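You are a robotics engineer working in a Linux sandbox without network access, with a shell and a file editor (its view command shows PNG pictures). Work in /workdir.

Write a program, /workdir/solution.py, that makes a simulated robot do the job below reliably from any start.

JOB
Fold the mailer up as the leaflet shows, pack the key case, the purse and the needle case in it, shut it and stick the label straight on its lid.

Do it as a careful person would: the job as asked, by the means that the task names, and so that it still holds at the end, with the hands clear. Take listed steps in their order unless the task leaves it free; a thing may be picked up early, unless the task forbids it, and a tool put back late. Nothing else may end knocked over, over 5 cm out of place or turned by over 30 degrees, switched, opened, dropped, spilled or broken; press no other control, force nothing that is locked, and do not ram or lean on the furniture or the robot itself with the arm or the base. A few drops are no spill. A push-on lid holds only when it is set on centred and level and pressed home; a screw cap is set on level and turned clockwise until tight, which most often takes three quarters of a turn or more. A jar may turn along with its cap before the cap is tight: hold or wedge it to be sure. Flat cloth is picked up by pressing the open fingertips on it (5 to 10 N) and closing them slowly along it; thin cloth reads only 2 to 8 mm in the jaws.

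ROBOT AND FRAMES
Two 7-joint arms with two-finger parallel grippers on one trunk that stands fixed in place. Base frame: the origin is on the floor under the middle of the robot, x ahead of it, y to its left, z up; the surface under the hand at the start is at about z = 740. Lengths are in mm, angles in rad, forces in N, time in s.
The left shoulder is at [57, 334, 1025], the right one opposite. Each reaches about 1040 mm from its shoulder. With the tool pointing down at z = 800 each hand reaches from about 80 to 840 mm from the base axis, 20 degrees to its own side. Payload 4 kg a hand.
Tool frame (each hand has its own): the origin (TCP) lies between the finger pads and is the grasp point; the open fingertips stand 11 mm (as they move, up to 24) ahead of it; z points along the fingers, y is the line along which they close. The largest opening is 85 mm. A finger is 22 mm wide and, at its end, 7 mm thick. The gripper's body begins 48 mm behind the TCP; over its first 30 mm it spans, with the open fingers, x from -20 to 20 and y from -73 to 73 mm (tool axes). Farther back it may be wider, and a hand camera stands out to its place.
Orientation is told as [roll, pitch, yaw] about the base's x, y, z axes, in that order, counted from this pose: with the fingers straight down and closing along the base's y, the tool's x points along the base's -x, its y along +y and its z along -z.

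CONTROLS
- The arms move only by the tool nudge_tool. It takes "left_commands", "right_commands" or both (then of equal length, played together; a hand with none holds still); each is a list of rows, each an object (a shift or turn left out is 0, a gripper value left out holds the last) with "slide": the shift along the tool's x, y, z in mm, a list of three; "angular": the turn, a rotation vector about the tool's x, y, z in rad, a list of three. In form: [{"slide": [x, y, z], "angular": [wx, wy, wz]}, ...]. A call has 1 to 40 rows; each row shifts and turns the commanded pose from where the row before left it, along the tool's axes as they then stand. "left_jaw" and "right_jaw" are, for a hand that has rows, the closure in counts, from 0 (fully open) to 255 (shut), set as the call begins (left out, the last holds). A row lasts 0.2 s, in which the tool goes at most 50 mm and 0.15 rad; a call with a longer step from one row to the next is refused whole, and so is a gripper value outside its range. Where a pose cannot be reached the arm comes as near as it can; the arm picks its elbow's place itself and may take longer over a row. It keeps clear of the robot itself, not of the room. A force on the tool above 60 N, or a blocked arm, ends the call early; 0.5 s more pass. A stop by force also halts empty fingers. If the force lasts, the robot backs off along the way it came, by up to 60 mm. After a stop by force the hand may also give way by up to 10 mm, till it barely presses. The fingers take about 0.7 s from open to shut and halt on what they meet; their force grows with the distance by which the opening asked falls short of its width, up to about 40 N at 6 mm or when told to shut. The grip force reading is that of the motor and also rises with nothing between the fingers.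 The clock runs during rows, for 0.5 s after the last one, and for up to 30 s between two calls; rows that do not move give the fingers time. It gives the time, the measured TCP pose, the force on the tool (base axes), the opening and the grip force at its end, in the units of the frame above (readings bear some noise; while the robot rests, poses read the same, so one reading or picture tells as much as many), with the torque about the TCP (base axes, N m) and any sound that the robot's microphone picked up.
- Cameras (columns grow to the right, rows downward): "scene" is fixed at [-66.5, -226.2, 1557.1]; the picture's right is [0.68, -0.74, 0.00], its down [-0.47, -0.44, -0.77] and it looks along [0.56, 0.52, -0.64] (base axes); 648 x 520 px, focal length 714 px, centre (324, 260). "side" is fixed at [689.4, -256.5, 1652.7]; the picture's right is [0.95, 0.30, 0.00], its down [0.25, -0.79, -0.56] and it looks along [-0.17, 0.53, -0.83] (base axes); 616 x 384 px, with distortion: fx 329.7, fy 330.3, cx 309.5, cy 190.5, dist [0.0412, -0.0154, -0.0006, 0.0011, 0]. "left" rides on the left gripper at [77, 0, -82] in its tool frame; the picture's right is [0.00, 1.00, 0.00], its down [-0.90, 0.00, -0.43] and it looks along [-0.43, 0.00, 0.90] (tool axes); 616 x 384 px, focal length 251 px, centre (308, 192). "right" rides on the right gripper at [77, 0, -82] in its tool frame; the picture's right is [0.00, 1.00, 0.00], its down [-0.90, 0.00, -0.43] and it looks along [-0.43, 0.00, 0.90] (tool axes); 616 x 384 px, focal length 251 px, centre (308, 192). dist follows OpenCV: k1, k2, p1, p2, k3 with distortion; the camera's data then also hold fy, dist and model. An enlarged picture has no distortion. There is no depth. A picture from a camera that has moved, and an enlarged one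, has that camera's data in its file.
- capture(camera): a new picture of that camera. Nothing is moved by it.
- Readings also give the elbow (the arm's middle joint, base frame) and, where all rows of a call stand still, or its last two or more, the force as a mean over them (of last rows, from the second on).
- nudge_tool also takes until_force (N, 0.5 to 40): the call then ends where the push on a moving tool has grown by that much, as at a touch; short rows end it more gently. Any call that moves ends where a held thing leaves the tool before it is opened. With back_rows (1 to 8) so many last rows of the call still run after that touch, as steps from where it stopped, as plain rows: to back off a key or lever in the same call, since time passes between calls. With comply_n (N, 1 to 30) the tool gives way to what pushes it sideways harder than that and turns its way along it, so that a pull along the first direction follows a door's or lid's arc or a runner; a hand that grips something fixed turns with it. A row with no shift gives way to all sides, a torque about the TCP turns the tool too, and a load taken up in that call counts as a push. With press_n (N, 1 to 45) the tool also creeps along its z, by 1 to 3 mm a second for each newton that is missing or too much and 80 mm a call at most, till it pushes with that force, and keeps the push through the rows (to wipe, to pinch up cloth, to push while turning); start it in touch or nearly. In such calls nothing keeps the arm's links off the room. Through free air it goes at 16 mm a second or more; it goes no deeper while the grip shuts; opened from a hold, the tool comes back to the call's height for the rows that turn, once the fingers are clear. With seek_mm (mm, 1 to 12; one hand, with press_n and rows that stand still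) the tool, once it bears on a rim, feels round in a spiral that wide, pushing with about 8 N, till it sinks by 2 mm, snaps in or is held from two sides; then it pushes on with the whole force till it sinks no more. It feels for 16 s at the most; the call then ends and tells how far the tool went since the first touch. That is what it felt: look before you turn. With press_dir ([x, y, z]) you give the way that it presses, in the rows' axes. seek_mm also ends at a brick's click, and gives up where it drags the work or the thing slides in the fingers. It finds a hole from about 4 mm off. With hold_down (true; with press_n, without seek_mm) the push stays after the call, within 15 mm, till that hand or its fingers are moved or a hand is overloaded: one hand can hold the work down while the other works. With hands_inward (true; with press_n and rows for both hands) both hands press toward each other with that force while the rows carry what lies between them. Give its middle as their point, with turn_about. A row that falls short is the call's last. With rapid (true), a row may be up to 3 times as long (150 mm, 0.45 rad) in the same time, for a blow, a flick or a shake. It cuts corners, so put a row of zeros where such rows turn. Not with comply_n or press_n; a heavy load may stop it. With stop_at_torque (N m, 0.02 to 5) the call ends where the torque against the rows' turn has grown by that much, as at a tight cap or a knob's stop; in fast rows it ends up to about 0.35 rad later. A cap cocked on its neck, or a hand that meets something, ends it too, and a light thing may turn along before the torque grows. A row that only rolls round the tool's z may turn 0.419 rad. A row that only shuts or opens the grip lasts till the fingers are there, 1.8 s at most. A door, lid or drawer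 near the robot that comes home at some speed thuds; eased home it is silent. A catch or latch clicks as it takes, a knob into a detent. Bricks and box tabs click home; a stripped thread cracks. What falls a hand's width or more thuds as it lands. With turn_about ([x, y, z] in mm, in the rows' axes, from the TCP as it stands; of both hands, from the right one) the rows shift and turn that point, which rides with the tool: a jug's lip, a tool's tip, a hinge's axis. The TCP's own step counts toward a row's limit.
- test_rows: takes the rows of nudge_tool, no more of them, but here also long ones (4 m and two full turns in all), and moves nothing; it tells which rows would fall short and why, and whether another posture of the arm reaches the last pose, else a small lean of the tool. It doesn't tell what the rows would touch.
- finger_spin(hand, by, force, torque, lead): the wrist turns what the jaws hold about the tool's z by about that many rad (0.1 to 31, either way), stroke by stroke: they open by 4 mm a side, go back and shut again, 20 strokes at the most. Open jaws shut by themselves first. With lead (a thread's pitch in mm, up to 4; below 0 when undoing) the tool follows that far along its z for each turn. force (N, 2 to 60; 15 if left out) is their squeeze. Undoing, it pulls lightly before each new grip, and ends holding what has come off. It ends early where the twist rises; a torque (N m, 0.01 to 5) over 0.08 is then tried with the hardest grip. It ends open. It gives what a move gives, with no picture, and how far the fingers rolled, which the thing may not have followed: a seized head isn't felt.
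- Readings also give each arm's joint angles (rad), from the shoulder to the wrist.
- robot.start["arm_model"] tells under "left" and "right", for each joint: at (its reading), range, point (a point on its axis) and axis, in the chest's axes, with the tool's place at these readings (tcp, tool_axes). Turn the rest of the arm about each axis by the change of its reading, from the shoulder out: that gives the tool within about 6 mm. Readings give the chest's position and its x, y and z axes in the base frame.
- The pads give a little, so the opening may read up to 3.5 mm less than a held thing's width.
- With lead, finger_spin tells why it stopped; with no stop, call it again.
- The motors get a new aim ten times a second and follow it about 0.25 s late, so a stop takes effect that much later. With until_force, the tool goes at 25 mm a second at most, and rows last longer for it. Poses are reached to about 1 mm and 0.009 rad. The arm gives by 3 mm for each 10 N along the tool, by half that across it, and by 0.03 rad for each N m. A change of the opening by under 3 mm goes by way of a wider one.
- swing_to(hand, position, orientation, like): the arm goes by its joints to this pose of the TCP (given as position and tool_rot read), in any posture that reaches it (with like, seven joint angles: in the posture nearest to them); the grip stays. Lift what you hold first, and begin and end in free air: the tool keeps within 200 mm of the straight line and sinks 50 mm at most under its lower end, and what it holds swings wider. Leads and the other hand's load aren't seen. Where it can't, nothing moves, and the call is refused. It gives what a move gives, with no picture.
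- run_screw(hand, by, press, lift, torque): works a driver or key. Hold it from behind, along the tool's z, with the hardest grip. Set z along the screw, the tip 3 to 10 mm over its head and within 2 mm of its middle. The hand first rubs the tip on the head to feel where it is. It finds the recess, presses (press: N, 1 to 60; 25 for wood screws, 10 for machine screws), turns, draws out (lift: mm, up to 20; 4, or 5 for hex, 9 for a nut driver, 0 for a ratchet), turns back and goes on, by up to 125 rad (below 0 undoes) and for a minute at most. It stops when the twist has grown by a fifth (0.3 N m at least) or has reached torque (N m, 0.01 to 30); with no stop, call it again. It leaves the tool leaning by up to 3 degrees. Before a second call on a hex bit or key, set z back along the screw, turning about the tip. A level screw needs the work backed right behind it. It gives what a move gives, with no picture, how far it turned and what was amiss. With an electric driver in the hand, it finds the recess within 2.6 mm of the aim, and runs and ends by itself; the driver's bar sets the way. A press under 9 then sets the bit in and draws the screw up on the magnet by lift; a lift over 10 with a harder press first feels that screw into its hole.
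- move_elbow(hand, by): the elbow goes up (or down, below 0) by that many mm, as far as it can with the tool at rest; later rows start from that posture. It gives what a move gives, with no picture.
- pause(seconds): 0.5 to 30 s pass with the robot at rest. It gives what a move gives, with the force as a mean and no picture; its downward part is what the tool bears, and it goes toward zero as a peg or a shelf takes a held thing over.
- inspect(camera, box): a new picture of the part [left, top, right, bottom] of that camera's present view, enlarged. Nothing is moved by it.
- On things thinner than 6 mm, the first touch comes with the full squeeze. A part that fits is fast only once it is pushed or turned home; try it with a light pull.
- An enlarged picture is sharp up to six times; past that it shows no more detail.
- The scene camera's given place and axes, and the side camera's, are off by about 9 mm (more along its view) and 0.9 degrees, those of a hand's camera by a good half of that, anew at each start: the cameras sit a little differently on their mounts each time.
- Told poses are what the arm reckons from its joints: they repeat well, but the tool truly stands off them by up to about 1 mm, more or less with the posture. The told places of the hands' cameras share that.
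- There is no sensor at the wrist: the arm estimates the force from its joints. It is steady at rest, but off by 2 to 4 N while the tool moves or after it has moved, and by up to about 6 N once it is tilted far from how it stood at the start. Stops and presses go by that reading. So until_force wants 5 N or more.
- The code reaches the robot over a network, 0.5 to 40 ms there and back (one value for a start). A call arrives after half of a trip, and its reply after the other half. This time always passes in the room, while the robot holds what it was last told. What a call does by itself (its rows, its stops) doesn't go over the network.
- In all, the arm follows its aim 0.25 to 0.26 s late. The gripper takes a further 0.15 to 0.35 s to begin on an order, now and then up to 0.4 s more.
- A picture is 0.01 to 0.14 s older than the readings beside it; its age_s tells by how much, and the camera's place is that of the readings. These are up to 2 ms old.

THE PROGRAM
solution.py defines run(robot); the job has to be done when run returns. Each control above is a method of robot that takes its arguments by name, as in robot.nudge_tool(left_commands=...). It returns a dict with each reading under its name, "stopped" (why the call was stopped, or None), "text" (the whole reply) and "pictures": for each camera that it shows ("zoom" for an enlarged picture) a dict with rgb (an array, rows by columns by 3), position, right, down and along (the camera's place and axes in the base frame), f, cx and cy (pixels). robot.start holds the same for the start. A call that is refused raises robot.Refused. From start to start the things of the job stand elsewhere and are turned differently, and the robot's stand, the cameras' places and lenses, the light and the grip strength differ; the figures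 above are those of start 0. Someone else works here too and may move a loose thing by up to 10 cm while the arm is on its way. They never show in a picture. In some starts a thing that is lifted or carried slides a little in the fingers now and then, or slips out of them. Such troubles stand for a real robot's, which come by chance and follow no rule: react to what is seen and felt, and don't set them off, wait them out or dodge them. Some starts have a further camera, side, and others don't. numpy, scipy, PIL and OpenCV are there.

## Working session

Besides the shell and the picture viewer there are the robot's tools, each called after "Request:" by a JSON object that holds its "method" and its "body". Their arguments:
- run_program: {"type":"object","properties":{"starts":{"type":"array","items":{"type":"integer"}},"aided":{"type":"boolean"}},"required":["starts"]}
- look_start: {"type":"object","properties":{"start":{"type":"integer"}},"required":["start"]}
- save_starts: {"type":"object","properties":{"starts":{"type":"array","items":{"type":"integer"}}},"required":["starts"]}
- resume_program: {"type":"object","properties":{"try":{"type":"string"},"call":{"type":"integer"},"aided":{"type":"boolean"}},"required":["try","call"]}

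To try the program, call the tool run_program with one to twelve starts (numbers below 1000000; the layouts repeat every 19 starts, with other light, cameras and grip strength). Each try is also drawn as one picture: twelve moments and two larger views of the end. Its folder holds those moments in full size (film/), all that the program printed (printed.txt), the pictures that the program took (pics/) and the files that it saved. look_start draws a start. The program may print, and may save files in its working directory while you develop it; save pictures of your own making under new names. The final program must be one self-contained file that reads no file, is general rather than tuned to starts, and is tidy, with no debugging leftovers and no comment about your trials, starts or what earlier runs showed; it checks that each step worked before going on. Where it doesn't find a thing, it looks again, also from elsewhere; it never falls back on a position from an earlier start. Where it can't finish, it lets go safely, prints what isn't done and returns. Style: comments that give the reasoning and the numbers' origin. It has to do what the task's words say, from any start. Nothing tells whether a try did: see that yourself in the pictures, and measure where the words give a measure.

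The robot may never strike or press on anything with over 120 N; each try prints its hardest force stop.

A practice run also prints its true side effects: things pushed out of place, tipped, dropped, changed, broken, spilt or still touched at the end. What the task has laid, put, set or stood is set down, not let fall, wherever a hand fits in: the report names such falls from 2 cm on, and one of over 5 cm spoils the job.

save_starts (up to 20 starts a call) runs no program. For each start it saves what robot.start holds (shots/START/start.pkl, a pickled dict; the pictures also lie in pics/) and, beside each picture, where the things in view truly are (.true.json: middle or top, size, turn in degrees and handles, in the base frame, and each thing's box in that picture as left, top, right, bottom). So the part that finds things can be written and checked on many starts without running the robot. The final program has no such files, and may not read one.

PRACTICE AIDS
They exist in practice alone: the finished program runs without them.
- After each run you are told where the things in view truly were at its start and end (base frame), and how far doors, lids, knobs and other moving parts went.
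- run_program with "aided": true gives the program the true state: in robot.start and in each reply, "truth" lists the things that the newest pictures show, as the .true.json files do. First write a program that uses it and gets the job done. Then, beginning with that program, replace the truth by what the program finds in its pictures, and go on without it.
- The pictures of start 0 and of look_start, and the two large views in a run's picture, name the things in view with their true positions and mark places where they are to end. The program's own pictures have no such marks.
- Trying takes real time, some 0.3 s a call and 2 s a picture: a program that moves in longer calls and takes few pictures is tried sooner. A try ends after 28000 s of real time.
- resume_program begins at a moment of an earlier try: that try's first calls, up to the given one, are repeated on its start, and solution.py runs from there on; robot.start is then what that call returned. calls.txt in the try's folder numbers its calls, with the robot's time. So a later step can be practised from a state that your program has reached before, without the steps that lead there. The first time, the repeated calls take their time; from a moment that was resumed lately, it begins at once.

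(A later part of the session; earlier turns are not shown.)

```bash
cd /workdir && for s in 62 70 74; do echo "#### $s"; sed -n '/== wings/,$p' runs/070_start$s/log.txt | cut -c1-260; done; echo; for s in 57 64; do echo "#### $s"; sed -n '/== wings/,$p' runs/070_start$s/log.txt | cut -c1-260; done
```

```text
#### 62
== wings #391 t721 real 1349
#423 t778 wings measure at [604 233] -95 err [1.3 1. ] 0.5 lid=34(nan) back=86(nan) | q0.38 
== shut #423 t778 real 1446
#430 t786 shut look at [604 233] -95 err [ 1.2 -0.1] 0.2 lid=34(33) flap=11(10) | q0.36 
#443 t819 shut measure at [605 234] -95 err [1.3 0.4] 0.8 flap=-16(nan) lid=34(23) | lw 87(55) rw 87(56) q0.19 <<< BAD
#447 t821 shut look at [605 234] -95 err [1.1 0.5] 0.8 lid=32(23) flap=-17(nan) | lw 87(55) rw 87(56) q0.19 <<< BAD
#458 t851 shut measure at [606 234] -95 err [ 0.9 -0.1] 0.7 flap=-14(nan) lid=32(23) | lw 87(53) rw 87(56) q0.19 <<< BAD
#462 t854 shut look at [606 234] -95 err [0.8 0. ] 0.7 lid=25(23) flap=-14(nan) | lw 87(53) rw 87(56) q0.21 
#474 t885 shut measure at [607 234] -95 err [0.8 0.5] 0.8 flap=62(nan) lid=23(23) | lw 87(53) rw 87(56) q0.23 
#484 t896 shut look at [592 227] -100 err [-0.8 -1.4] 0.3 lid=23(23) flap=60(nan) | lw 87(53) rw 87(56) q0.28 
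#488 t902 shut look at [592 230] -100 err [1.5 0. ] 0.3 back=87(87) lid=21(22) | lw 87(52) rw 87(64) q0.33 
  #490 STOP stopped in row 15 (right hand): the held thing left the tool; the commanded pose is now the measured one
  #492 STOP stopped in row 8 (left hand): the arm was blocked; the commanded pose is now the measured one
FAILED #492 t917 shut a move was stopped: stopped in row 8 (left hand): the arm was blocked; the commanded pose is now the measured  ['shut:1681', 'go:1106', 'both:1122']
{'front': 85.5, 'back': 87.4, 'lid': 24.0, 'flap': 123.8, 'lo': 89.6, 'lt': 94.9, 'li': 86.7, 'lfe': 89.5, 'lbe': 89.5, 'lw': 47.0, 'ro': 89.6, 'rt': 95.0, 'ri': 85.3, 'rfe': 89.5, 'rbe': 89.5, 'rw': 55.2}
  #497 STOP stopped in row 4 (left hand): the held thing left the tool; the commanded pose is now the measured one
#### 70
== wings #415 t748 real 1432
#448 t808 wings measure at [605 235] -94 err [ 0.7 -0.6] 0.3 lid=30(29) back=85(nan) | q0.42 
== shut #448 t808 real 1538
#455 t817 shut look at [604 235] -94 err [ 0.6 -0.2] 0.2 lid=30(nan) flap=10(10) | q0.33 
#468 t850 shut measure at [605 234] -94 err [-0.1 -0.2] 0.1 flap=70(nan) lid=24(24) | lw 87(56) rw 87(56) q0.20 
#479 t864 shut look at [598 223] -95 err [-1.3 -0.6] 0.8 lid=22(24) flap=71(49) | lw 87(56) rw 87(56) q0.33 <<< BAD
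#483 t870 shut look at [597 228] -94 err [ 0.  -0.8] 0.3 back=85(85) lid=24(24) | lw 87(56) rw 87(64) q0.35 
  #486 STOP stopped in row 8 (left hand): the arm was blocked; the commanded pose is now the measured one
FAILED #486 t884 shut a move was stopped: stopped in row 8 (left hand): the arm was blocked; the commanded pose is now the measured  ['shut:1681', 'go:1106', 'both:1122']
{'front': 85.4, 'back': 85.4, 'lid': 25.2, 'flap': 121.0, 'lo': 89.6, 'lt': 94.9, 'li': 86.8, 'lfe': 89.5, 'lbe': 89.5, 'lw': 50.7, 'ro': 89.6, 'rt': 94.9, 'ri': 85.4, 'rfe': 89.5, 'rbe': 89.5, 'rw': 55.0}
#### 74
== wings #364 t646 real 1227
#396 t706 wings measure at [599 273] -91 err [1.1 0. ] 0.6 lid=38(nan) back=87(nan) | q0.37 
== shut #396 t706 real 1323
#403 t714 shut look at [599 273] -91 err [-0.5 -0.8] 0.3 lid=37(38) flap=11(9) | q0.28 
#416 t748 shut measure at [599 272] -90 err [1.5 0.1] -0.2 flap=70(68) lid=45(46) | q0.23 
#427 t762 shut look at [593 257] -92 err [ 0.8 -0.7] -0.5 lid=45(30) flap=72(68) | q0.05 <<< BAD
#431 t767 shut look at [593 257] -92 err [ 1.2 -0.2] -0.0 back=86(87) lid=42(30) | q0.22 <<< BAD
#438 t789 shut measure at [571 258] -93 err [ 0.6 21.1] 1.2 lid=52(42) | q-0.12 <<< BAD
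FAILED #438 t789 shut the lid did not stay shut ['shut:1686']
{'front': 85.3, 'back': 91.1, 'lid': 42.1, 'flap': 68.1, 'lo': 89.6, 'lt': 92.3, 'li': 87.1, 'lfe': 89.5, 'lbe': 89.5, 'lw': 88.1, 'ro': 89.6, 'rt': 93.5, 'ri': 85.9, 'rfe': 89.5, 'rbe': 89.6, 'rw': 88.1}

#### 57
== wings #367 t675 real 1276
#399 t735 wings measure at [603 235] -93 err [1.6 1.4] 0.5 lid=36(34) back=85(nan) | q0.33 
== shut #399 t735 real 1373
#406 t743 shut look at [603 235] -93 err [1.2 1.2] 0.3 lid=36(nan) flap=9(9) | q0.32 
#420 t777 shut measure at [604 236] -93 err [0.9 0.5] 0.4 flap=70(72) lid=32(29) | q0.31 
#430 t789 shut look at [589 228] -97 err [0.1 0.4] 0.4 lid=31(28) flap=66(72) | q0.41 
#434 t795 shut look at [590 228] -97 err [ 1.3 -0.5] -0.6 back=87(87) lid=28(28) | q0.37 
#441 t818 shut measure at [589 229] -97 err [0.9 0.4] 0.6 lid=89(91) | q0.30 
  #442 STOP stopped in row 3 (right hand): the held thing left the tool; the commanded pose is now the measured one
== label_lid #446 t824 real 1557
#449 t828 again label true [679.0, -31.0, 815.0] -53.0 tilt 0 err [1.7 0.4] -0
#470 t860 peeled label true [644.0, -54.0, 870.0] -57.0 tilt 65 err [36.7 23.2] 4
askew (-5,)
#474 t865 label_lid look at [589 229] -96 err [-1.1  1.3] -0.3 | q0.35 
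held label: seen [-3.8  1.2 -0.7] 1.1 true [-3.  -1.5 -2. ] -2.7 tilt 24
label on lid [21.4 -0.  70. ] yaw -1.0 tilt 2 [808.0, 812.0]
OK t922 real 1715
#### 64
== wings #425 t769 real 1435
#457 t829 wings measure at [602 233] -93 err [ 0.6 -0.5] 0.7 lid=35(nan) back=85(nan) | q0.35 
== shut #457 t829 real 1532
#464 t838 shut look at [603 233] -93 err [-0.3 -1. ] 0.4 lid=35(nan) flap=11(9) | q0.29 
#477 t871 shut measure at [604 232] -93 err [ 0.1 -1.3] 0.2 flap=73(70) lid=36(37) | q0.21 
#487 t883 shut look at [596 219] -95 err [-1.1 -0.2] 0.6 lid=37(37) flap=70(70) | q0.31 
#491 t888 shut look at [596 219] -95 err [ 0.8 -1.1] 0.2 back=86(86) lid=36(36) | q0.40 
  #494 STOP stopped in row 3 (left hand): the held thing left the tool; the commanded pose is now the measured one
#499 t911 shut measure at [596 220] -94 err [ 0.8 -0.5] -0.1 lid=89(91) | q0.31 
  #500 STOP stopped in row 3 (right hand): the held thing left the tool; the commanded pose is now the measured one
== label_lid #504 t916 real 1704
#507 t920 again label true [583.0, -4.0, 815.0] -73.0 tilt 0 err [ 0.1 -0.8] 0
#527 t950 peeled label true [542.0, -16.0, 869.0] -76.0 tilt 65 err [41.1 11.1] 3
askew (0,)
#531 t957 label_lid look at [596 220] -94 err [-0.8 -0.4] -0.0 | q0.38 
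held label: seen [-3.  -0.9  0.1] 1.4 true [-1.4 -0.3  0. ] -2.0 tilt 24
label on lid [21.9  1.7 70. ] yaw 0.0 tilt 2 [808.0, 812.0]
OK t1011 real 1883
```

View /workdir/runs/070_start57/film.png

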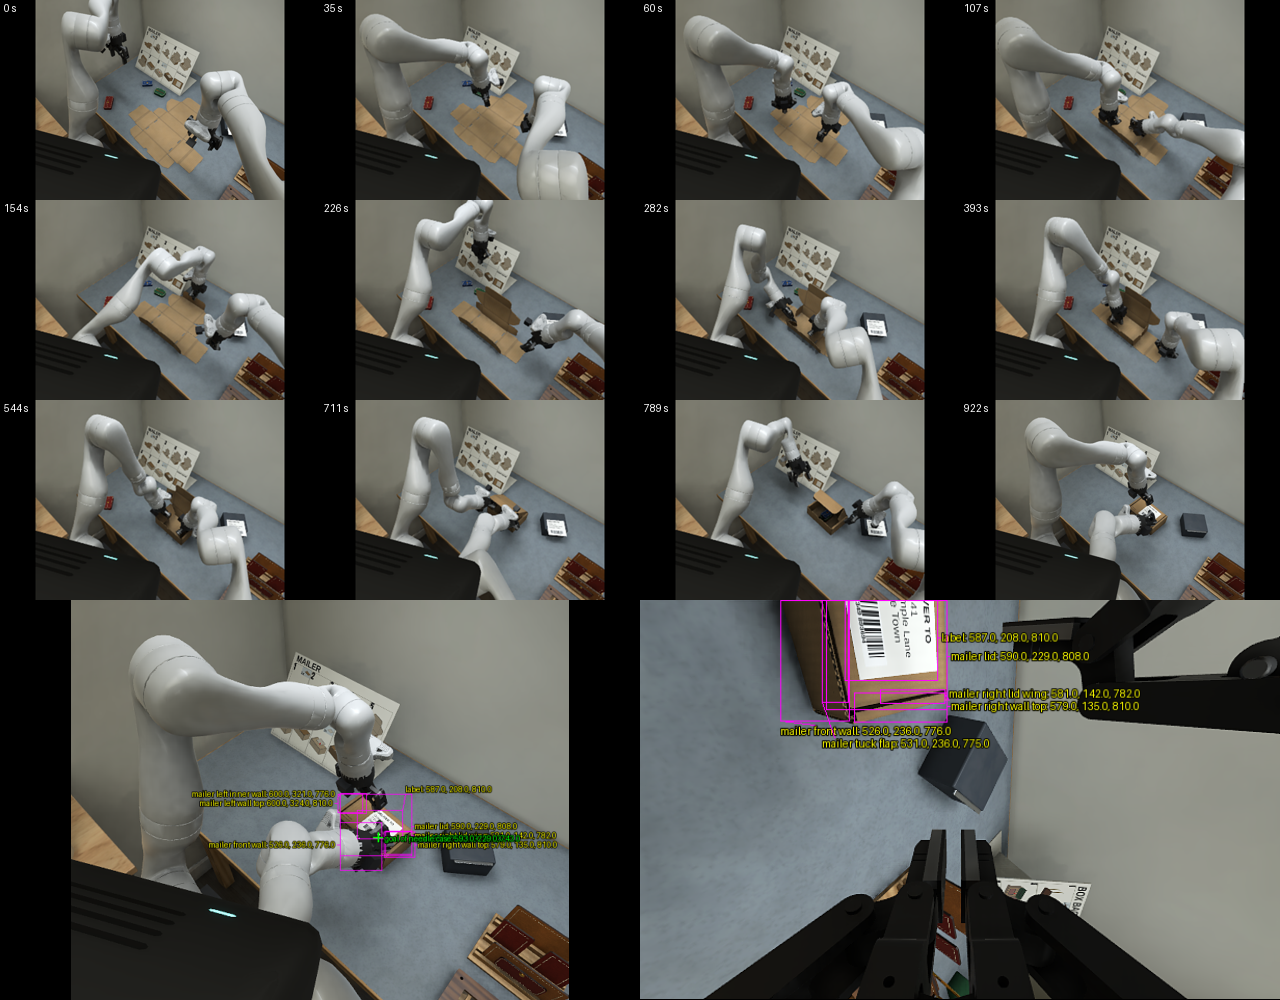

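```bash
cd /workdir && cat dev/tr.py | head -40; python dev/tr.py runs/070_start70 448 480 lr | cut -c1-260
```

```text
import pickle,sys,numpy as np
# tr.py run_dir from to [hands] [j]
np.set_printoptions(precision=1,suppress=True,linewidth=220)
t=pickle.load(open(sys.argv[1]+'/trace.pkl','rb')); a,b=int(sys.argv[2]),int(sys.argv[3]); hs=[h for h in ('left','right') if h[0] in (sys.argv[4] if len(sys.argv)>4 else 'lr')]
for n,name,r,k in t:
    if a<=n<=b:
        s='#%d t%.1f %s %s'%(n,r['t'],name[:5],{x:(np.round(y,2).tolist() if isinstance(y,list) else y) for x,y in k.items() if x not in('press_dir','like','position','orientation')})
        for h in hs: s+=' | %s p%s r%s F%s T%s w%.1f'%(h[0],np.array(r[h+'_position']),np.degrees(r[h+'_tool_rot']),np.array(r[h+'_contact_force']),np.round(r[h+'_wrist_torque'],2).tolist(),r[h+'_grip_width'])+(' q%s'%np.round(r[h+'_joint angles'],2).tolist() if len(sys.argv)>5 else '')
        print(s, (r['stopped'] or '')[:40])
#449 t810.3 nudge {'right_jaw': 255} | l p[591.2 417.  921. ] r[  0.2 -29.9 -93.8] F[ 0.5 -1.1 -0.1] T[-0.06, 0.25, 0.01] w85.1 | r p[480.8  55.6 913.9] r[ -6.8  31.7 174.2] F[-0.4  2.   0.1] T[-0.44, -0.16, -0.01] w0.0 
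#450 t813.6 nudge {'right_jaw': 255} | l p[591.4 416.9 921. ] r[  0.2 -29.9 -93.8] F[ 0.8 -1.   0.7] T[0.05, 0.31, -0.1] w85.1 | r p[488.  152.  867.7] r[ -0.3  67.8 175.9] F[-0.9  2.   1.3] T[-0.22, -0.11, -0.25] w0.0 
#451 t814.6 pause {'seconds': 0.5} | l p[591.4 416.9 921. ] r[  0.2 -29.9 -93.8] F[ 0.7 -1.1  0.9] T[0.08, 0.29, -0.09] w85.1 | r p[488.  152.  867.6] r[ -0.3  67.8 175.9] F[-1.3  1.9  1.2] T[-0.19, -0.14, -0.28] w0.0 
#453 t816.0 move_ {'hand': 'right', 'by': 300} | l p[591.4 416.9 921.2] r[  0.2 -29.9 -93.8] F[ 0.  -0.8  0.5] T[0.08, 0.25, -0.06] w85.1 | r p[488.1 151.9 867.8] r[ -0.4  67.8 175.8] F[-0.8  2.7  1.1] T[-0.27, -0.12, -0.33] w0.0 
#454 t817.0 pause {'seconds': 0.5} | l p[591.3 416.9 920.9] r[  0.2 -29.9 -93.8] F[-0.1 -1.   0.5] T[0.07, 0.21, -0.06] w85.1 | r p[488.1 151.9 867.8] r[ -0.3  67.8 175.9] F[-0.7  2.6  1.1] T[-0.26, -0.1, -0.33] w0.0 
#456 t821.2 nudge {} | l p[591.4 416.9 921. ] r[  0.2 -29.9 -93.8] F[ 0.7 -0.4 -0.4] T[-0.05, 0.28, -0.14] w85.1 | r p[543.5 148.5 835.1] r[ -0.3  67.8 175.8] F[-1.1  2.8  0.8] T[-0.33, -0.03, -0.46] w0.0 
#457 t822.5 nudge {'press_n': 30, 'hold_down': True, 'right_jaw': 255} | l p[591.  416.8 921.3] r[  0.2 -29.9 -93.8] F[ 1.  -0.4  0. ] T[-0.05, 0.28, -0.11] w85.1 | r p[543.6 150.8 828.2] r[ -1.8  69.1 174.4] F[-5.7  0.6 21.8] T[-0.39, -0.2, -0.27] w0.0 
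#458 t825.0 nudge {'left_jaw': 255} | l p[596.7 409.1 971.8] r[  15.7  -16.8 -137.6] F[-0.2 -0.7  0.6] T[0.06, 0.13, -0.1] w0.0 | r p[543.8 150.9 827.5] r[ -2.1  69.6 174. ] F[-7.6 -1.  28.7] T[-0.39, -0.33, -0.29] w0.0 
#459 t828.3 nudge {'left_jaw': 255} | l p[602.9 209.1 986.1] r[ 14.9  -0.1 176. ] F[-0.2 -1.6  0.2] T[0.17, 0.08, 0.01] w0.0 | r p[544.  151.  827.5] r[ -2.1  69.7 174. ] F[-7.6 -0.9 28.9] T[-0.43, -0.32, -0.31] w0.0 
#460 t832.0 nudge {} | l p[568.2 212.9 890. ] r[ 14.8   0.1 176.5] F[-2.1 -0.8  2.9] T[-0.1, 0.02, 0.21] w0.0 | r p[544.2 151.  827.4] r[ -2.2  69.7 173.9] F[-7.2 -0.7 28.8] T[-0.44, -0.33, -0.33] w0.0 
#461 t840.5 pause {'seconds': 8} | l p[568.1 213.1 889.8] r[ 14.8   0.1 176.5] F[-1.6 -0.6  2. ] T[-0.11, -0.01, 0.17] w0.0 | r p[544.4 151.4 827.5] r[ -2.2  69.7 173.9] F[-6.5 -0.3 28.8] T[-0.44, -0.31, -0.35] w0.0 
#462 t842.6 nudge {} | l p[579.5 212.6 955.8] r[ 14.8   0.  176.5] F[-0.6  0.1 -0.1] T[-0.16, 0.08, 0.11] w0.0 | r p[544.5 151.5 827.5] r[ -2.3  69.7 173.9] F[-6.5 -0.3 28.7] T[-0.43, -0.35, -0.32] w0.0 
#463 t845.9 nudge {'left_jaw': 1} | l p[601.3 408.9 965.2] r[  16.7  -14.1 -144.1] F[ 0.8  0.2 -0.7] T[-0.13, 0.33, -0.23] w84.8 | r p[544.6 153.7 824.2] r[ -2.1  69.5 174.2] F[-4.2  4.  25.8] T[-0.43, -0.25, -0.25] w0.0 
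#464 t847.8 nudge {'left_jaw': 1} | l p[596.1 418.  920.8] r[  0.2 -30.1 -93.5] F[ 0.4 -0.3  0.8] T[0.13, 0.09, -0.08] w84.8 | r p[544.6 153.7 824.2] r[ -2.2  69.6 174.1] F[-5.3  2.7 28.7] T[-0.47, -0.31, -0.25] w0.0 
#465 t848.8 pause {'seconds': 0.5} | l p[596.6 417.8 921.1] r[  0.2 -30.  -93.7] F[ 0.1 -0.6  0.4] T[0.09, 0.03, -0.1] w84.8 | r p[544.6 153.7 824.2] r[ -2.2  69.6 174.2] F[-4.9  3.1 28.2] T[-0.44, -0.32, -0.28] w0.0 
#467 t849.9 pause {'seconds': 0.5} | l p[596.6 417.9 921.1] r[  0.2 -30.  -93.7] F[-0.1 -0.8  0.6] T[0.13, 0.01, -0.07] w84.8 | r p[544.6 153.7 824.2] r[ -2.2  69.6 174.2] F[-4.3  3.4 28.1] T[-0.44, -0.37, -0.27] w0.0 
#469 t851.7 nudge {} | l p[597.  417.9 920.8] r[  0.2 -30.  -93.7] F[-0.5 -1.2  0.2] T[0.08, -0.02, 0.0] w84.8 | r p[544.5 145.6 824.8] r[  0.7  67.3 176.7] F[0.3 5.  9.1] T[-0.36, -0.18, -0.43] w0.0 
#470 t853.5 nudge {} | l p[597.1 417.8 920.8] r[  0.2 -30.  -93.7] F[-0.6 -0.3  1.2] T[0.1, 0.01, 0.02] w84.8 | r p[457.2  70.1 902.8] r[ -5.5  39.3 174.2] F[-0.1  1.5  0.3] T[-0.39, -0.11, 0.04] w0.0 
#471 t855.5 nudge {} | l p[597.  417.9 920.8] r[  0.2 -30.  -93.7] F[ 0.  -1.1  1.6] T[0.22, 0.11, -0.09] w84.8 | r p[577.8  -7.4 934.6] r[-10.2  -0.1 176.4] F[-0.8  1.2 -0.1] T[-0.07, -0.19, 0.09] w0.0 
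#472 t857.1 nudge {} | l p[597.  418.  920.7] r[  0.2 -30.  -93.7] F[ 0.7 -1.1  1.4] T[0.19, 0.24, -0.12] w84.8 | r p[578.1  -9.  933.1] r[ -7.7  -6.8 135.3] F[-0.6  0.8 -0.6] T[-0.19, -0.17, -0.07] w0.0 
#473 t858.4 move_ {'hand': 'right', 'by': 300} | l p[597.  418.  920.7] r[  0.2 -30.  -93.7] F[ 0.2 -1.1  0.9] T[0.19, 0.2, -0.05] w84.8 | r p[578.5  -9.1 933.1] r[ -7.6  -6.8 135.5] F[-0.4  1.  -1.1] T[-0.16, -0.2, 0.11] w0.0 
#474 t860.2 nudge {} | l p[597.  418.  920.7] r[  0.2 -30.  -93.7] F[ 0.6 -1.7  0.4] T[0.19, 0.2, -0.09] w84.8 | r p[578.7  -9.8 932.4] r[ 0.3 -9.7 85.8] F[ 0.3  1.9 -0.2] T[-0.39, -0.17, 0.12] w0.0 
#475 t861.5 nudge {'right_jaw': 46} | l p[597.  418.1 920.8] r[  0.2 -30.  -93.7] F[ 0.1 -1.9  0.9] T[0.24, 0.17, -0.1] w84.8 | r p[595.5  87.9 884.2] r[  0.3 -24.8  85.9] F[-1.   1.1  0.2] T[-0.13, -0.29, -0.04] w69.6 
#476 t862.5 pause {'seconds': 0.5} | l p[597.  418.  920.7] r[  0.2 -30.  -93.7] F[ 0.3 -2.   0.9] T[0.24, 0.2, -0.1] w84.8 | r p[595.5  87.6 884.8] r[  0.2 -24.9  85.9] F[-1.   1.   0.2] T[-0.17, -0.27, -0.05] w69.6 
#478 t863.6 pause {'seconds': 0.5} | l p[597.  418.  920.7] r[  0.2 -30.  -93.7] F[ 0.3 -2.   1. ] T[0.26, 0.21, -0.1] w84.8 | r p[595.5  87.6 884.7] r[  0.2 -24.9  85.9] F[-1.   1.   0.2] T[-0.17, -0.28, -0.05] w69.6 
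#480 t867.6 nudge {'right_jaw': 46} | l p[596.9 418.2 920.7] r[  0.2 -30.  -93.7] F[ 0.6 -2.1  0.9] T[0.26, 0.22, -0.18] w84.8 | r p[588.9 111.4 832.7] r[ -0.2 -24.9  85.7] F[-1.4  0.2  0.7] T[-0.35, -0.24, -0.02] w69.6 
```

```bash
cd /workdir && python dev/tr.py runs/070_start74 403 438 lr | cut -c1-260
```

```text
#404 t718.6 nudge {} | l p[590.7 476.8 920.5] r[ -0.3 -30.1 -93.3] F[-1.7 -0.7  1.7] T[0.38, -0.23, -0.14] w84.8 | r p[543.1 185.  835.6] r[  0.6  68.1 179.9] F[1.3 0.8 0.9] T[-0.09, 0.32, -0.05] w0.0 
#405 t719.9 nudge {'press_n': 30, 'hold_down': True, 'right_jaw': 255} | l p[590.5 476.6 920.7] r[ -0.3 -30.1 -93.3] F[-0.9  0.2  2. ] T[0.31, -0.15, -0.22] w84.8 | r p[543.5 188.3 825. ] r[ -0.3  69.1 179. ] F[-1.3  1.1 17.3] T[-0.14, 0.23, -0.15] w0.0 
#406 t722.4 nudge {'left_jaw': 255} | l p[590.8 460.3 972.4] r[  15.8  -17.4 -136. ] F[-1.8  0.5  1.7] T[0.25, -0.42, -0.09] w0.0 | r p[543.2 189.3 824. ] r[ -0.7  69.8 178.4] F[-5.3 -0.7 28.9] T[-0.17, 0.14, -0.21] w0.0 
#407 t725.6 nudge {'left_jaw': 255} | l p[598.  248.8 986.7] r[ 15.2  -0.1 179. ] F[-1.8 -0.7  3.8] T[0.41, -0.24, -0.01] w0.0 | r p[543.4 189.4 823.9] r[ -0.8  69.9 178.4] F[-5.2  0.4 28.5] T[-0.15, 0.08, -0.2] w0.0 
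#408 t729.4 nudge {} | l p[558.3 250.3 891.2] r[ 15.3  -0.4 178.9] F[-4.7 -0.7  7.3] T[0.48, -0.15, -0.12] w0.0 | r p[543.9 190.3 823.8] r[ -0.1  70.  179.2] F[-3.8  0.9 28.7] T[-0.26, 0.04, -0.07] w0.0 
#409 t737.9 pause {'seconds': 8} | l p[558.6 250.4 890.6] r[ 15.3  -0.3 179. ] F[-4.3 -1.   6.8] T[0.51, -0.2, -0.09] w0.0 | r p[544.4 190.5 823.8] r[ -0.4  70.  178.9] F[-2.6  1.6 28.6] T[-0.15, 0.07, -0.16] w0.0 
#410 t740.0 nudge {} | l p[573.1 250.9 956.7] r[ 15.2  -0.2 179. ] F[-1.9  1.9  1.7] T[0.0, -0.3, 0.06] w0.0 | r p[544.4 190.5 823.7] r[ -0.5  70.1 178.9] F[-2.9  1.6 28.9] T[-0.16, 0.06, -0.16] w0.0 
#411 t743.9 nudge {'left_jaw': 1} | l p[586.9 448.  967.1] r[  16.8  -14.6 -141.3] F[-0.6 -2.   0.9] T[0.23, -0.01, 0.0] w84.8 | r p[544.3 190.6 823.7] r[ -0.5  70.1 178.8] F[-2.6  2.3 28.5] T[-0.19, 0.02, -0.27] w0.0 
#412 t745.8 nudge {'left_jaw': 1} | l p[581.6 456.1 921.4] r[ -0.1 -30.  -90.7] F[-3.4 -1.1  2.6] T[0.45, -0.51, 0.14] w84.8 | r p[544.3 190.6 823.7] r[ -0.5  70.1 178.8] F[-2.6  2.2 28.4] T[-0.2, 0.04, -0.25] w0.0 
#413 t746.8 pause {'seconds': 0.5} | l p[581.2 456.2 921.6] r[ -0.3 -30.3 -90.6] F[-2.3 -0.3  2.9] T[0.34, -0.37, 0.11] w84.8 | r p[544.4 190.6 823.7] r[ -0.6  70.1 178.8] F[-2.5  2.5 28.5] T[-0.15, 0.0, -0.25] w0.0 
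#415 t747.9 pause {'seconds': 0.5} | l p[581.2 456.3 921.6] r[ -0.3 -30.3 -90.6] F[-2.5 -1.   2.7] T[0.43, -0.41, 0.07] w84.8 | r p[544.4 190.6 823.7] r[ -0.6  70.1 178.7] F[-2.5  2.6 29. ] T[-0.16, 0.02, -0.23] w0.0 
#417 t749.6 nudge {} | l p[581.6 456.4 921.3] r[ -0.4 -30.4 -90.6] F[-2.8  0.6  1.8] T[0.16, -0.44, 0.13] w84.8 | r p[545.2 178.5 824.7] r[   0.4   66.7 -179.7] F[2.2 3.4 9.6] T[-0.24, -0.03, -0.21] w0.0 
#418 t751.5 nudge {} | l p[581.8 456.3 921.2] r[ -0.4 -30.4 -90.6] F[-2.7 -2.5  3.1] T[0.72, -0.46, 0.1] w84.8 | r p[462.7  97.3 902.3] r[ -5.4  39.2 177.7] F[1.9 0.6 0.5] T[0.04, 0.27, 0.08] w0.0 
#419 t753.5 nudge {} | l p[581.8 456.4 921.1] r[ -0.4 -30.3 -90.6] F[-0.8  0.7  2.6] T[0.26, -0.21, -0.02] w84.8 | r p[588.6  27.8 933.3] r[-10.5  -0.1 179.8] F[ 1.6  1.9 -0.7] T[-0.16, 0.03, 0.0] w0.0 
#420 t755.1 nudge {} | l p[581.7 456.4 921.1] r[ -0.4 -30.4 -90.6] F[-3.4 -0.9  1.6] T[0.44, -0.53, 0.13] w84.8 | r p[589.4  26.  933.1] r[ -7.2  -6.5 139.1] F[1.9 2.  0.3] T[-0.28, -0.09, 0.14] w0.0 
#421 t756.7 move_ {'hand': 'right', 'by': 300} | l p[581.7 456.4 921.2] r[ -0.4 -30.4 -90.6] F[-3.7 -1.4  1.9] T[0.51, -0.58, 0.18] w84.8 | r p[589.2  25.9 933.5] r[ -7.3  -6.5 139.2] F[ 2.6  0.7 -0.1] T[-0.1, 0.24, 0.19] w0.0 
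#422 t758.5 nudge {} | l p[581.7 456.4 921.2] r[ -0.4 -30.4 -90.6] F[-2.9 -1.3  3. ] T[0.61, -0.52, 0.18] w84.8 | r p[589.4  25.5 934. ] r[-0.2 -9.6 89.9] F[ 1.4  1.4 -0.7] T[-0.15, -0.03, -0.1] w0.0 
#423 t759.6 nudge {'right_jaw': 46} | l p[581.6 456.4 921.3] r[ -0.4 -30.3 -90.6] F[-3.4 -1.4  2.5] T[0.58, -0.55, 0.13] w84.8 | r p[599.8 124.4 887. ] r[  0.1 -24.6  89.5] F[1.5 1.2 1. ] T[-0.3, 0.02, 0.11] w70.0 
#424 t760.6 pause {'seconds': 0.5} | l p[581.7 456.5 921.1] r[ -0.4 -30.4 -90.6] F[-2.5 -1.   2.2] T[0.5, -0.45, 0.09] w84.8 | r p[599.8 124.2 886.7] r[  0.  -24.7  89.5] F[1.  1.4 0.6] T[-0.23, 0.01, 0.16] w70.0 
#426 t761.6 pause {'seconds': 0.5} | l p[581.7 456.5 921.2] r[ -0.4 -30.4 -90.6] F[-2.4 -1.   1.9] T[0.5, -0.44, 0.06] w84.8 | r p[599.8 124.2 886.6] r[  0.  -24.7  89.5] F[0.9 1.3 0.9] T[-0.22, -0.01, 0.16] w70.0 
#428 t765.0 nudge {'right_jaw': 46} | l p[581.6 456.5 921.2] r[ -0.4 -30.4 -90.6] F[-0.6  0.1  0.9] T[0.25, -0.17, -0.16] w84.8 | r p[587.8 141.1 833.7] r[ -0.4 -24.7  87.6] F[1.9 1.8 5.1] T[-0.42, -0.01, -0.01] w70.4 
#429 t766.3 nudge {'press_n': 20, 'hold_down': True, 'right_jaw': 46} | l p[581.5 456.4 921.3] r[ -0.4 -30.4 -90.6] F[-0.1 -0.3  1.9] T[0.33, -0.09, -0.19] w84.8 | r p[594.2 142.5 830.1] r[ -2.  -25.1  88. ] F[ 3.7  1.5 15.5] T[-0.56, -0.54, 0.04] w72.4 
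#430 t767.4 pause {'seconds': 0.5} | l p[581.5 456.4 921.3] r[ -0.4 -30.4 -90.6] F[-0.3 -0.8  1.7] T[0.42, -0.12, -0.15] w84.8 | r p[595.7 142.8 829.1] r[ -2.4 -25.2  88.1] F[ 5.2  2.2 17.1] T[-0.57, -0.58, -0.03] w72.8 
#432 t770.8 nudge {'left_jaw': 69} | l p[604.3 268.9 987.2] r[ -0.2  -0.2 -91.9] F[-2.2 -1.2  2.8] T[0.17, -0.26, 0.09] w61.6 | r p[598.1 143.3 827.3] r[ -2.7 -25.5  88.6] F[ 9.1  2.2 18.4] T[-0.26, -0.46, 0.06] w73.6 
#433 t778.2 nudge {} | l p[577.9 269.9 857.5] r[ 12.7   0.  -92.3] F[-3.5 -0.5 24. ] T[0.14, -0.7, 0.11] w64.8 | r p[599.  143.3 826.7] r[ -2.7 -25.6  88.5] F[10.6  3.1 19.1] T[-0.43, -0.33, 0.18] w73.6 
#434 t780.3 nudge {} | l p[557.5 270.8 846.5] r[  3.4  -0.2 -92.2] F[-0.1 -2.1 21.1] T[0.41, -1.27, 0.07] w65.9 | r p[599.9 143.9 825.5] r[ -3.1 -25.6  88.6] F[12.7  3.5 19.1] T[-0.28, -0.54, 0.31] w74.1 
#435 t785.0 nudge {'press_n': 10} | l p[555.5 270.4 849.6] r[  1.4  -0.2 -92.3] F[ 2.7 -1.1 10.4] T[0.1, -0.57, 0.01] w65.2 | r p[600.6 144.  825. ] r[ -3.  -25.6  88.5] F[12.   3.4 19. ] T[-0.15, -0.53, 0.33] w74.3 
#436 t787.9 nudge {'left_jaw': 1} | l p[580.7 438.6 915.4] r[ -1.8 -30.2 -90.9] F[-2.1 -0.3  1.3] T[0.22, -0.52, -0.04] w84.8 | r p[600.7 144.1 824.8] r[ -3.  -25.6  88.5] F[12.1  3.6 19.2] T[-0.31, -0.51, 0.33] w74.3 
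#437 t788.9 pause {'seconds': 0.5} | l p[580.6 438.8 915.4] r[ -1.7 -30.2 -90.9] F[-1.9  0.1  1.5] T[0.21, -0.47, -0.03] w84.8 | r p[600.7 144.1 824.7] r[ -3.  -25.6  88.5] F[12.   3.6 19.2] T[-0.32, -0.53, 0.32] w74.3 
```

```bash
cd /workdir && for s in 63 66 67 65 71; do echo "#### $s"; sed -n '/== shut/,$p' runs/070_start$s/log.txt | cut -c1-300; done; python dev/tr.py runs/070_start63 500 515 lr j | cut -c1-360
```

```text
#### 63
== shut #438 t791 real 1374
#445 t800 shut look at [604 234] -94 err [ 1.1 -0.8] -0.2 lid=38(nan) flap=9(10) | q0.35 
#459 t834 shut measure at [606 234] -94 err [ 1.9 -1.5] 0.2 flap=68(70) lid=37(35) | q0.28 
#471 t848 shut look at [598 217] -98 err [ 0.7 -1.2] -0.3 lid=37(35) flap=68(70) | q0.36 
#475 t854 shut look at [598 217] -98 err [ 0.5 -1.3] -0.2 back=85(86) lid=35(35) | q0.44 
  #478 STOP stopped in row 6 (left hand): the held thing left the tool; the commanded pose is now the measured one
#483 t877 shut measure at [598 219] -98 err [ 0.9 -1.1] 0.5 lid=89(91) | q0.40 
  #484 STOP stopped in row 3 (right hand): the held thing left the tool; the commanded pose is now the measured one
== label_lid #488 t882 real 1549
#491 t886 again label true [733.0, -69.0, 815.0] -87.0 tilt 0 err [ 0.8 -1.2] 0
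  #508 STOP stopped in row 6 (right hand): the arm was blocked (hand on the other arm); the commanded pose is now the meas
FAILED #508 t914 label_lid a move was stopped: stopped in row 6 (right hand): the arm was blocked (hand on the other arm); the commanded  ['label_lid:1776', 'f:1964', 'peel:1722', 'go:259']
{'front': 85.3, 'back': 91.1, 'lid': 91.1, 'flap': 88.5, 'lo': 89.6, 'lt': 91.1, 'li': 87.4, 'lfe': 89.5, 'lbe': 89.5, 'lw': 86.2, 'ro': 89.6, 'rt': 93.7, 'ri': 86.7, 'rfe': 89.5, 'rbe': 89.6, 'rw': 88.1}
#### 66
== shut #421 t760 real 1476
#428 t768 shut look at [602 233] -93 err [-0.  -0.1] 0.2 lid=38(40) flap=12(10) | q0.24 
#441 t802 shut measure at [603 233] -93 err [-1.6 -0.3] -0.3 flap=74(70) lid=35(38) | q0.27 
#452 t814 shut look at [596 224] -94 err [-0.6  0.1] 0.9 lid=35(38) flap=74(69) | q0.22 
#456 t820 shut look at [596 224] -93 err [-0.9 -0.1] -0.4 back=86(85) lid=33(37) | q0.38 
  #459 STOP stopped in row 6 (left hand): the held thing left the tool; the commanded pose is now the measured one
#464 t842 shut measure at [596 224] -93 err [-1.3 -0.9] 0.2 lid=90(91) | q0.34 
  #465 STOP stopped in row 2 (right hand): the held thing left the tool; the commanded pose is now the measured one
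== label_lid #469 t847 real 1650
#472 t852 again label true [695.0, -71.0, 815.0] -91.0 tilt 0 err [0.1 1.3] -0
#491 t880 peeled label true [656.0, -68.0, 866.0] -93.0 tilt 65 err [39.2 -1.8] 2
askew (10,)
#495 t885 label_lid look at [596 224] -93 err [-2.3  0.2] 0.3 | q0.43 
  #498 right hand out of reach, approached as far as the arm can: row 6 (row 6: the arm would meet the robot's body; short by 10.0 mm and 0.035 rad)
  #499 right hand out of reach, approached as far as the arm can: row 1 (row 1: the arm would meet the robot's body; short by 15.0 mm and 0.07 rad)
label on lid [288.8  74.9 126. ] yaw 0.0 tilt 65 [823.0, 910.0]
FAILED #499 t898 label_lid a move was stopped: right hand out of reach, approached as far as the arm can: row 1 (row 1: the arm would mee ['label_lid:1776', 'stick:1943', 'stick:1749', 'go:259']
{'front': 85.3, 'back': 91.1, 'lid': 91.1, 'flap': 88.5, 'lo': 89.6, 'lt': 92.8, 'li': 86.6, 'lfe': 89.5, 'lbe': 89.6, 'lw': 89.1, 'ro': 89.7, 'rt': 94.1, 'ri': 86.3, 'rfe': 89.5, 'rbe': 89.6, 'rw': 88.2}
  #506 right hand out of reach, approached as far as the arm can: row 1 (row 1: the arm would meet the robot's body; short by 10.0 mm and 0.0 rad)
  #507 right hand out of reach, approached as far as the arm can: row 1 (row 1: the arm would meet the robot's body; short by 12.0 mm and 0.0 rad)
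#### 67
== shut #434 t796 real 1452
#441 t807 shut look at [604 234] -93 err [1.2 0.2] 0.3 lid=35(nan) flap=10(10) | q0.23 
#454 t841 shut measure at [605 234] -93 err [2.6 0.4] 0.3 flap=68(71) lid=32(29) | q0.19 
#464 t852 shut look at [596 218] -93 err [-0.2 -0.2] -0.5 lid=31(29) flap=64(71) | q0.36 
#468 t858 shut look at [596 218] -93 err [ 2.9 -0.1] -0.5 back=86(87) lid=30(29) | q0.38 
  #471 STOP stopped in row 6 (left hand): the held thing left the tool; the commanded pose is now the measured one
#476 t880 shut measure at [595 220] -92 err [3.4 1.2] 0.4 lid=88(91) | q0.28 
  #477 STOP stopped in row 3 (right hand): the held thing left the tool; the commanded pose is now the measured one
== label_lid #481 t885 real 1625
#484 t889 again label true [672.0, -25.0, 815.0] -119.0 tilt 0 err [ 0.4 -3. ] 0
  #501 STOP stopped in row 6 (right hand): the arm was blocked (hand on the other arm); the commanded pose is now the meas
FAILED #501 t916 label_lid a move was stopped: stopped in row 6 (right hand): the arm was blocked (hand on the other arm); the commanded  ['label_lid:1776', 'f:1964', 'peel:1722', 'go:259']
{'front': 85.9, 'back': 91.1, 'lid': 91.1, 'flap': 88.5, 'lo': 89.6, 'lt': 91.6, 'li': 86.9, 'lfe': 89.5, 'lbe': 89.5, 'lw': 83.3, 'ro': 89.6, 'rt': 94.0, 'ri': 86.4, 'rfe': 89.5, 'rbe': 89.6, 'rw': 88.1}
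#### 65
== shut #449 t798 real 1399
#456 t807 shut look at [603 249] -93 err [-1.5  0.4] -0.1 lid=33(nan) flap=8(9) | rt 93(85) ri 87(94) q0.33 
#469 t840 shut measure at [604 248] -93 err [-2.3 -0.3] 0.7 flap=80(72) lid=36(38) | q0.27 <<< BAD
#481 t854 shut look at [600 239] -93 err [-1.6 -0.4] -0.3 lid=39(37) flap=71(71) | q0.43 
#485 t860 shut look at [600 239] -93 err [-1.9  0.1] 0.4 back=84(86) lid=39(37) | q0.36 
  #488 STOP stopped in row 6 (left hand): the held thing left the tool; the commanded pose is now the measured one
#493 t883 shut measure at [600 240] -93 err [-1.   1.4] 1.7 lid=93(91) | q0.40 
  #494 STOP stopped in row 4 (right hand): the held thing left the tool; the commanded pose is now the measured one
== label_lid #498 t888 real 1575
#501 t892 again label true [668.0, 40.0, 815.0] -59.0 tilt 0 err [0.9 1.5] -0
#521 t925 peeled label true [632.0, 19.0, 869.0] -63.0 tilt 65 err [36.9 22.4] 4
askew (-10,)
#525 t931 label_lid look at [601 240] -93 err [-1.   1.3] 0.6 | q0.45 
  #528 limit right [1.52, 1.98, 2.33, 0.64, 2.24, -1.29, -3.06]
held label: seen [-2.  -1.9  0.4] 1.0 true [-0.1 -2.1  1. ] -2.6 tilt 24
  #532 limit right [1.48, 1.99, 2.47, 0.6, 2.13, -1.35, -3.06]
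label on lid [20.7  3.7 70. ] yaw 0.0 tilt 2 [808.0, 812.0]
OK t988 real 1735
#### 71
== shut #449 t797 real 1381
#456 t805 shut look at [601 233] -93 err [0.5 0.4] 0.2 lid=29(nan) flap=10(9) | q0.33 
#469 t838 shut measure at [601 233] -92 err [0.6 0.2] -0.2 flap=71(72) lid=30(30) | q0.29 
#480 t852 shut look at [593 220] -93 err [0.6 0.1] 0.3 lid=30(30) flap=72(71) | q0.40 
#484 t858 shut look at [592 220] -93 err [1.2 0.5] 0.1 back=85(86) lid=30(30) | q0.42 
  #487 STOP stopped in row 6 (left hand): the held thing left the tool; the commanded pose is now the measured one
#492 t880 shut measure at [592 221] -92 err [ 1.1 -0.1] 0.1 lid=93(91) | q0.38 
  #493 STOP stopped in row 4 (right hand): the held thing left the tool; the commanded pose is now the measured one
== label_lid #497 t886 real 1547
#500 t890 again label true [602.0, -50.0, 815.0] -90.0 tilt 0 err [ 1.3 -1.1] 0
  #510 limit right [1.49, 0.86, 0.79, 2.51, -0.33, -0.98, 0.88]
#520 t921 peeled label true [562.0, -50.0, 870.0] -92.0 tilt 65 err [41.3 -1.1] 2
askew (15,)
#524 t926 label_lid look at [592 221] -92 err [-0.1  1.4] 0.5 | q0.44 
held label: seen [-3.3  0.6 -0. ] 1.6 true [-2.  -0.6  0. ] -1.5 tilt 24
label on lid [21.9  1.8 70. ] yaw 1.0 tilt 2 [808.0, 812.0]
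OK t985 real 1705
#500 t900.4 nudge {'right_jaw': 171} | l p[675.7  46.5 973.1] r[ 12.3 -11.8 -91.2] F[1.4 0.7 0.7] T[-0.13, 0.21, -0.14] w84.8 q[0.49, 0.75, 0.24, 1.04, -0.32, 1.12, -1.8] | r p[613.7 -52.2 916.7] r[ 68.2   1.7 -82.4] F[ 0.8 -0.4 -1.4] T[0.11, -0.52, 0.06] w28.4 q[1.5, 1.19, 1.27, 2.19, 0.21, -0.67, 0.23] 
#501 t901.4 pause {'seconds': 0.5} | l p[675.7  46.6 973. ] r[ 12.3 -11.8 -91.2] F[1.3 0.9 0.8] T[-0.16, 0.19, -0.13] w84.8 q[0.49, 0.75, 0.24, 1.04, -0.32, 1.12, -1.8] | r p[613.7 -52.2 916.9] r[ 68.1   1.7 -82.4] F[ 0.2 -0.6 -1.4] T[0.15, -0.58, 0.02] w28.4 q[1.5, 1.18, 1.27, 2.19, 0.21, -0.67, 0.23] 
#503 t902.5 nudge {} | l p[675.7  46.6 973.1] r[ 12.3 -11.8 -91.2] F[1.2 1.3 0.6] T[-0.24, 0.15, -0.13] w84.8 q[0.49, 0.75, 0.24, 1.04, -0.32, 1.12, -1.8] | r p[646.  -48.2 842.7] r[ 68.1   1.7 -82.4] F[ 0.6  0.2 -1.3] T[0.13, -0.44, -0.06] w28.4 q[1.41, 1.38, 1.18, 2.08, 0.06, -0.71, 0.2] 
#504 t904.4 nudge {} | l p[675.7  46.6 973. ] r[ 12.3 -11.8 -91.2] F[0.9 1.1 0.1] T[-0.23, 0.09, -0.1] w84.8 q[0.49, 0.75, 0.24, 1.04, -0.32, 1.12, -1.8] | r p[678.2 -43.4 830.1] r[ 68.1   1.7 -82.4] F[ 0.5 -0.3 -1.1] T[-0.03, -0.44, -0.16] w28.4 q[1.35, 1.41, 1.16, 1.98, 0.06, -0.68, 0.2] 
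#505 t906.7 nudge {'right_jaw': 255} | l p[675.7  46.6 973. ] r[ 12.3 -11.8 -91.2] F[0.9 1.1 0.2] T[-0.26, 0.08, -0.11] w84.8 q[0.49, 0.75, 0.24, 1.04, -0.32, 1.12, -1.8] | r p[678.3 -43.4 830.2] r[ 68.1   1.7 -82.5] F[ 0.8 -0.3 -0.6] T[-0.08, -0.52, -0.15] w0.3 q[1.35, 1.41, 1.16, 1.98, 0.06, -0.68, 0.2] 
#506 t910.0 nudge {} | l p[675.7  46.5 973.1] r[ 12.3 -11.8 -91.2] F[2.2 1.6 0. ] T[-0.28, 0.15, -0.22] w84.8 q[0.49, 0.75, 0.24, 1.04, -0.32, 1.12, -1.8] | r p[696.  -42.  851.9] r[ 28.5   4.2 -84.8] F[-2.2 -1.4  0.3] T[0.23, -0.02, -0.21] w0.3 q[0.26, 0.85, -0.39, 1.41, 0.82, 0.56, 0.55] 
#507 t911.9 nudge {} | l p[676.   46.6 972.7] r[ 12.2 -11.8 -91.2] F[ 2.2  1.5 -0.2] T[-0.29, 0.15, -0.23] w84.8 q[0.49, 0.75, 0.24, 1.04, -0.32, 1.12, -1.8] | r p[693.6 -44.  852.3] r[ 27.8   4.4 -84.4] F[  7.    0.2 -12.2] T[0.4, 0.04, 0.05] w0.3 q[0.25, 0.85, -0.4, 1.41, 0.81, 0.56, 0.58] 
#508 t914.1 nudge {} | l p[661.   38.7 985.8] r[  8.8 -13.1 -92.7] F[ 1.  -1.8 -0.1] T[0.17, 0.28, -0.07] w84.8 q[0.47, 0.75, 0.22, 0.98, -0.34, 1.22, -1.78] | r p[668.1 -64.3 875.7] r[ 27.6   0.1 -89.5] F[ 2.1 -1.  -3.4] T[0.18, 0.0, 0.03] w0.3 q[0.32, 0.77, -0.33, 1.46, 0.81, 0.65, 0.47] stopped in row 6 (right hand): the arm w
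#512 t916.3 nudge {'left_jaw': 1} | l p[661.7  41.5 988.6] r[  9.7 -12.9 -92.4] F[-0.1  0.4  2.4] T[0.03, 0.14, -0.09] w84.8 q[0.47, 0.74, 0.22, 1.0, -0.34, 1.2, -1.78] | r p[667.6 -62.1 877. ] r[ 27.6   0.3 -89.4] F[ 1.9 -0.4 -0.8] T[0.04, 0.1, 0.08] w0.3 q[0.32, 0.76, -0.34, 1.46, 0.81, 0.65, 0.47] 
#513 t917.6 nudge {} | l p[ 655.3   48.2 1023.8] r[  9.  -13.1 -92.5] F[1.4 0.6 0.3] T[-0.17, 0.15, -0.11] w84.8 q[0.46, 0.71, 0.22, 0.93, -0.34, 1.3, -1.79] | r p[667.6 -62.  877.1] r[ 27.6   0.3 -89.4] F[ 1.3  0.5 -0.1] T[0.08, 0.07, 0.0] w0.3 q[0.32, 0.76, -0.34, 1.46, 0.81, 0.65, 0.47] 
#514 t919.3 nudge {'right_jaw': 182} | l p[ 655.3   48.  1023.7] r[  9.  -13.1 -92.6] F[1.6 0.8 0.6] T[-0.16, 0.18, -0.09] w84.8 q[0.46, 0.71, 0.22, 0.93, -0.34, 1.3, -1.79] | r p[667.6 -62.  877.1] r[ 27.6   0.3 -89.4] F[ 1.3  0.6 -0.1] T[0.09, 0.07, 0.0] w24.0 q[0.32, 0.76, -0.34, 1.46, 0.81, 0.65, 0.47] 
#515 t921.8 nudge {} | l p[ 655.2   48.  1023.8] r[  9.  -13.1 -92.6] F[3.  1.7 0.9] T[-0.33, 0.34, -0.17] w84.8 q[0.46, 0.71, 0.22, 0.93, -0.34, 1.3, -1.79] | r p[649.3 -62.3 996.9] r[ 27.6   0.3 -89.4] F[ 0.7  0.9 -0.9] T[0.01, -0.01, -0.29] w24.0 q[0.28, 0.61, -0.45, 1.35, 0.66, 0.9, 0.64] 
```

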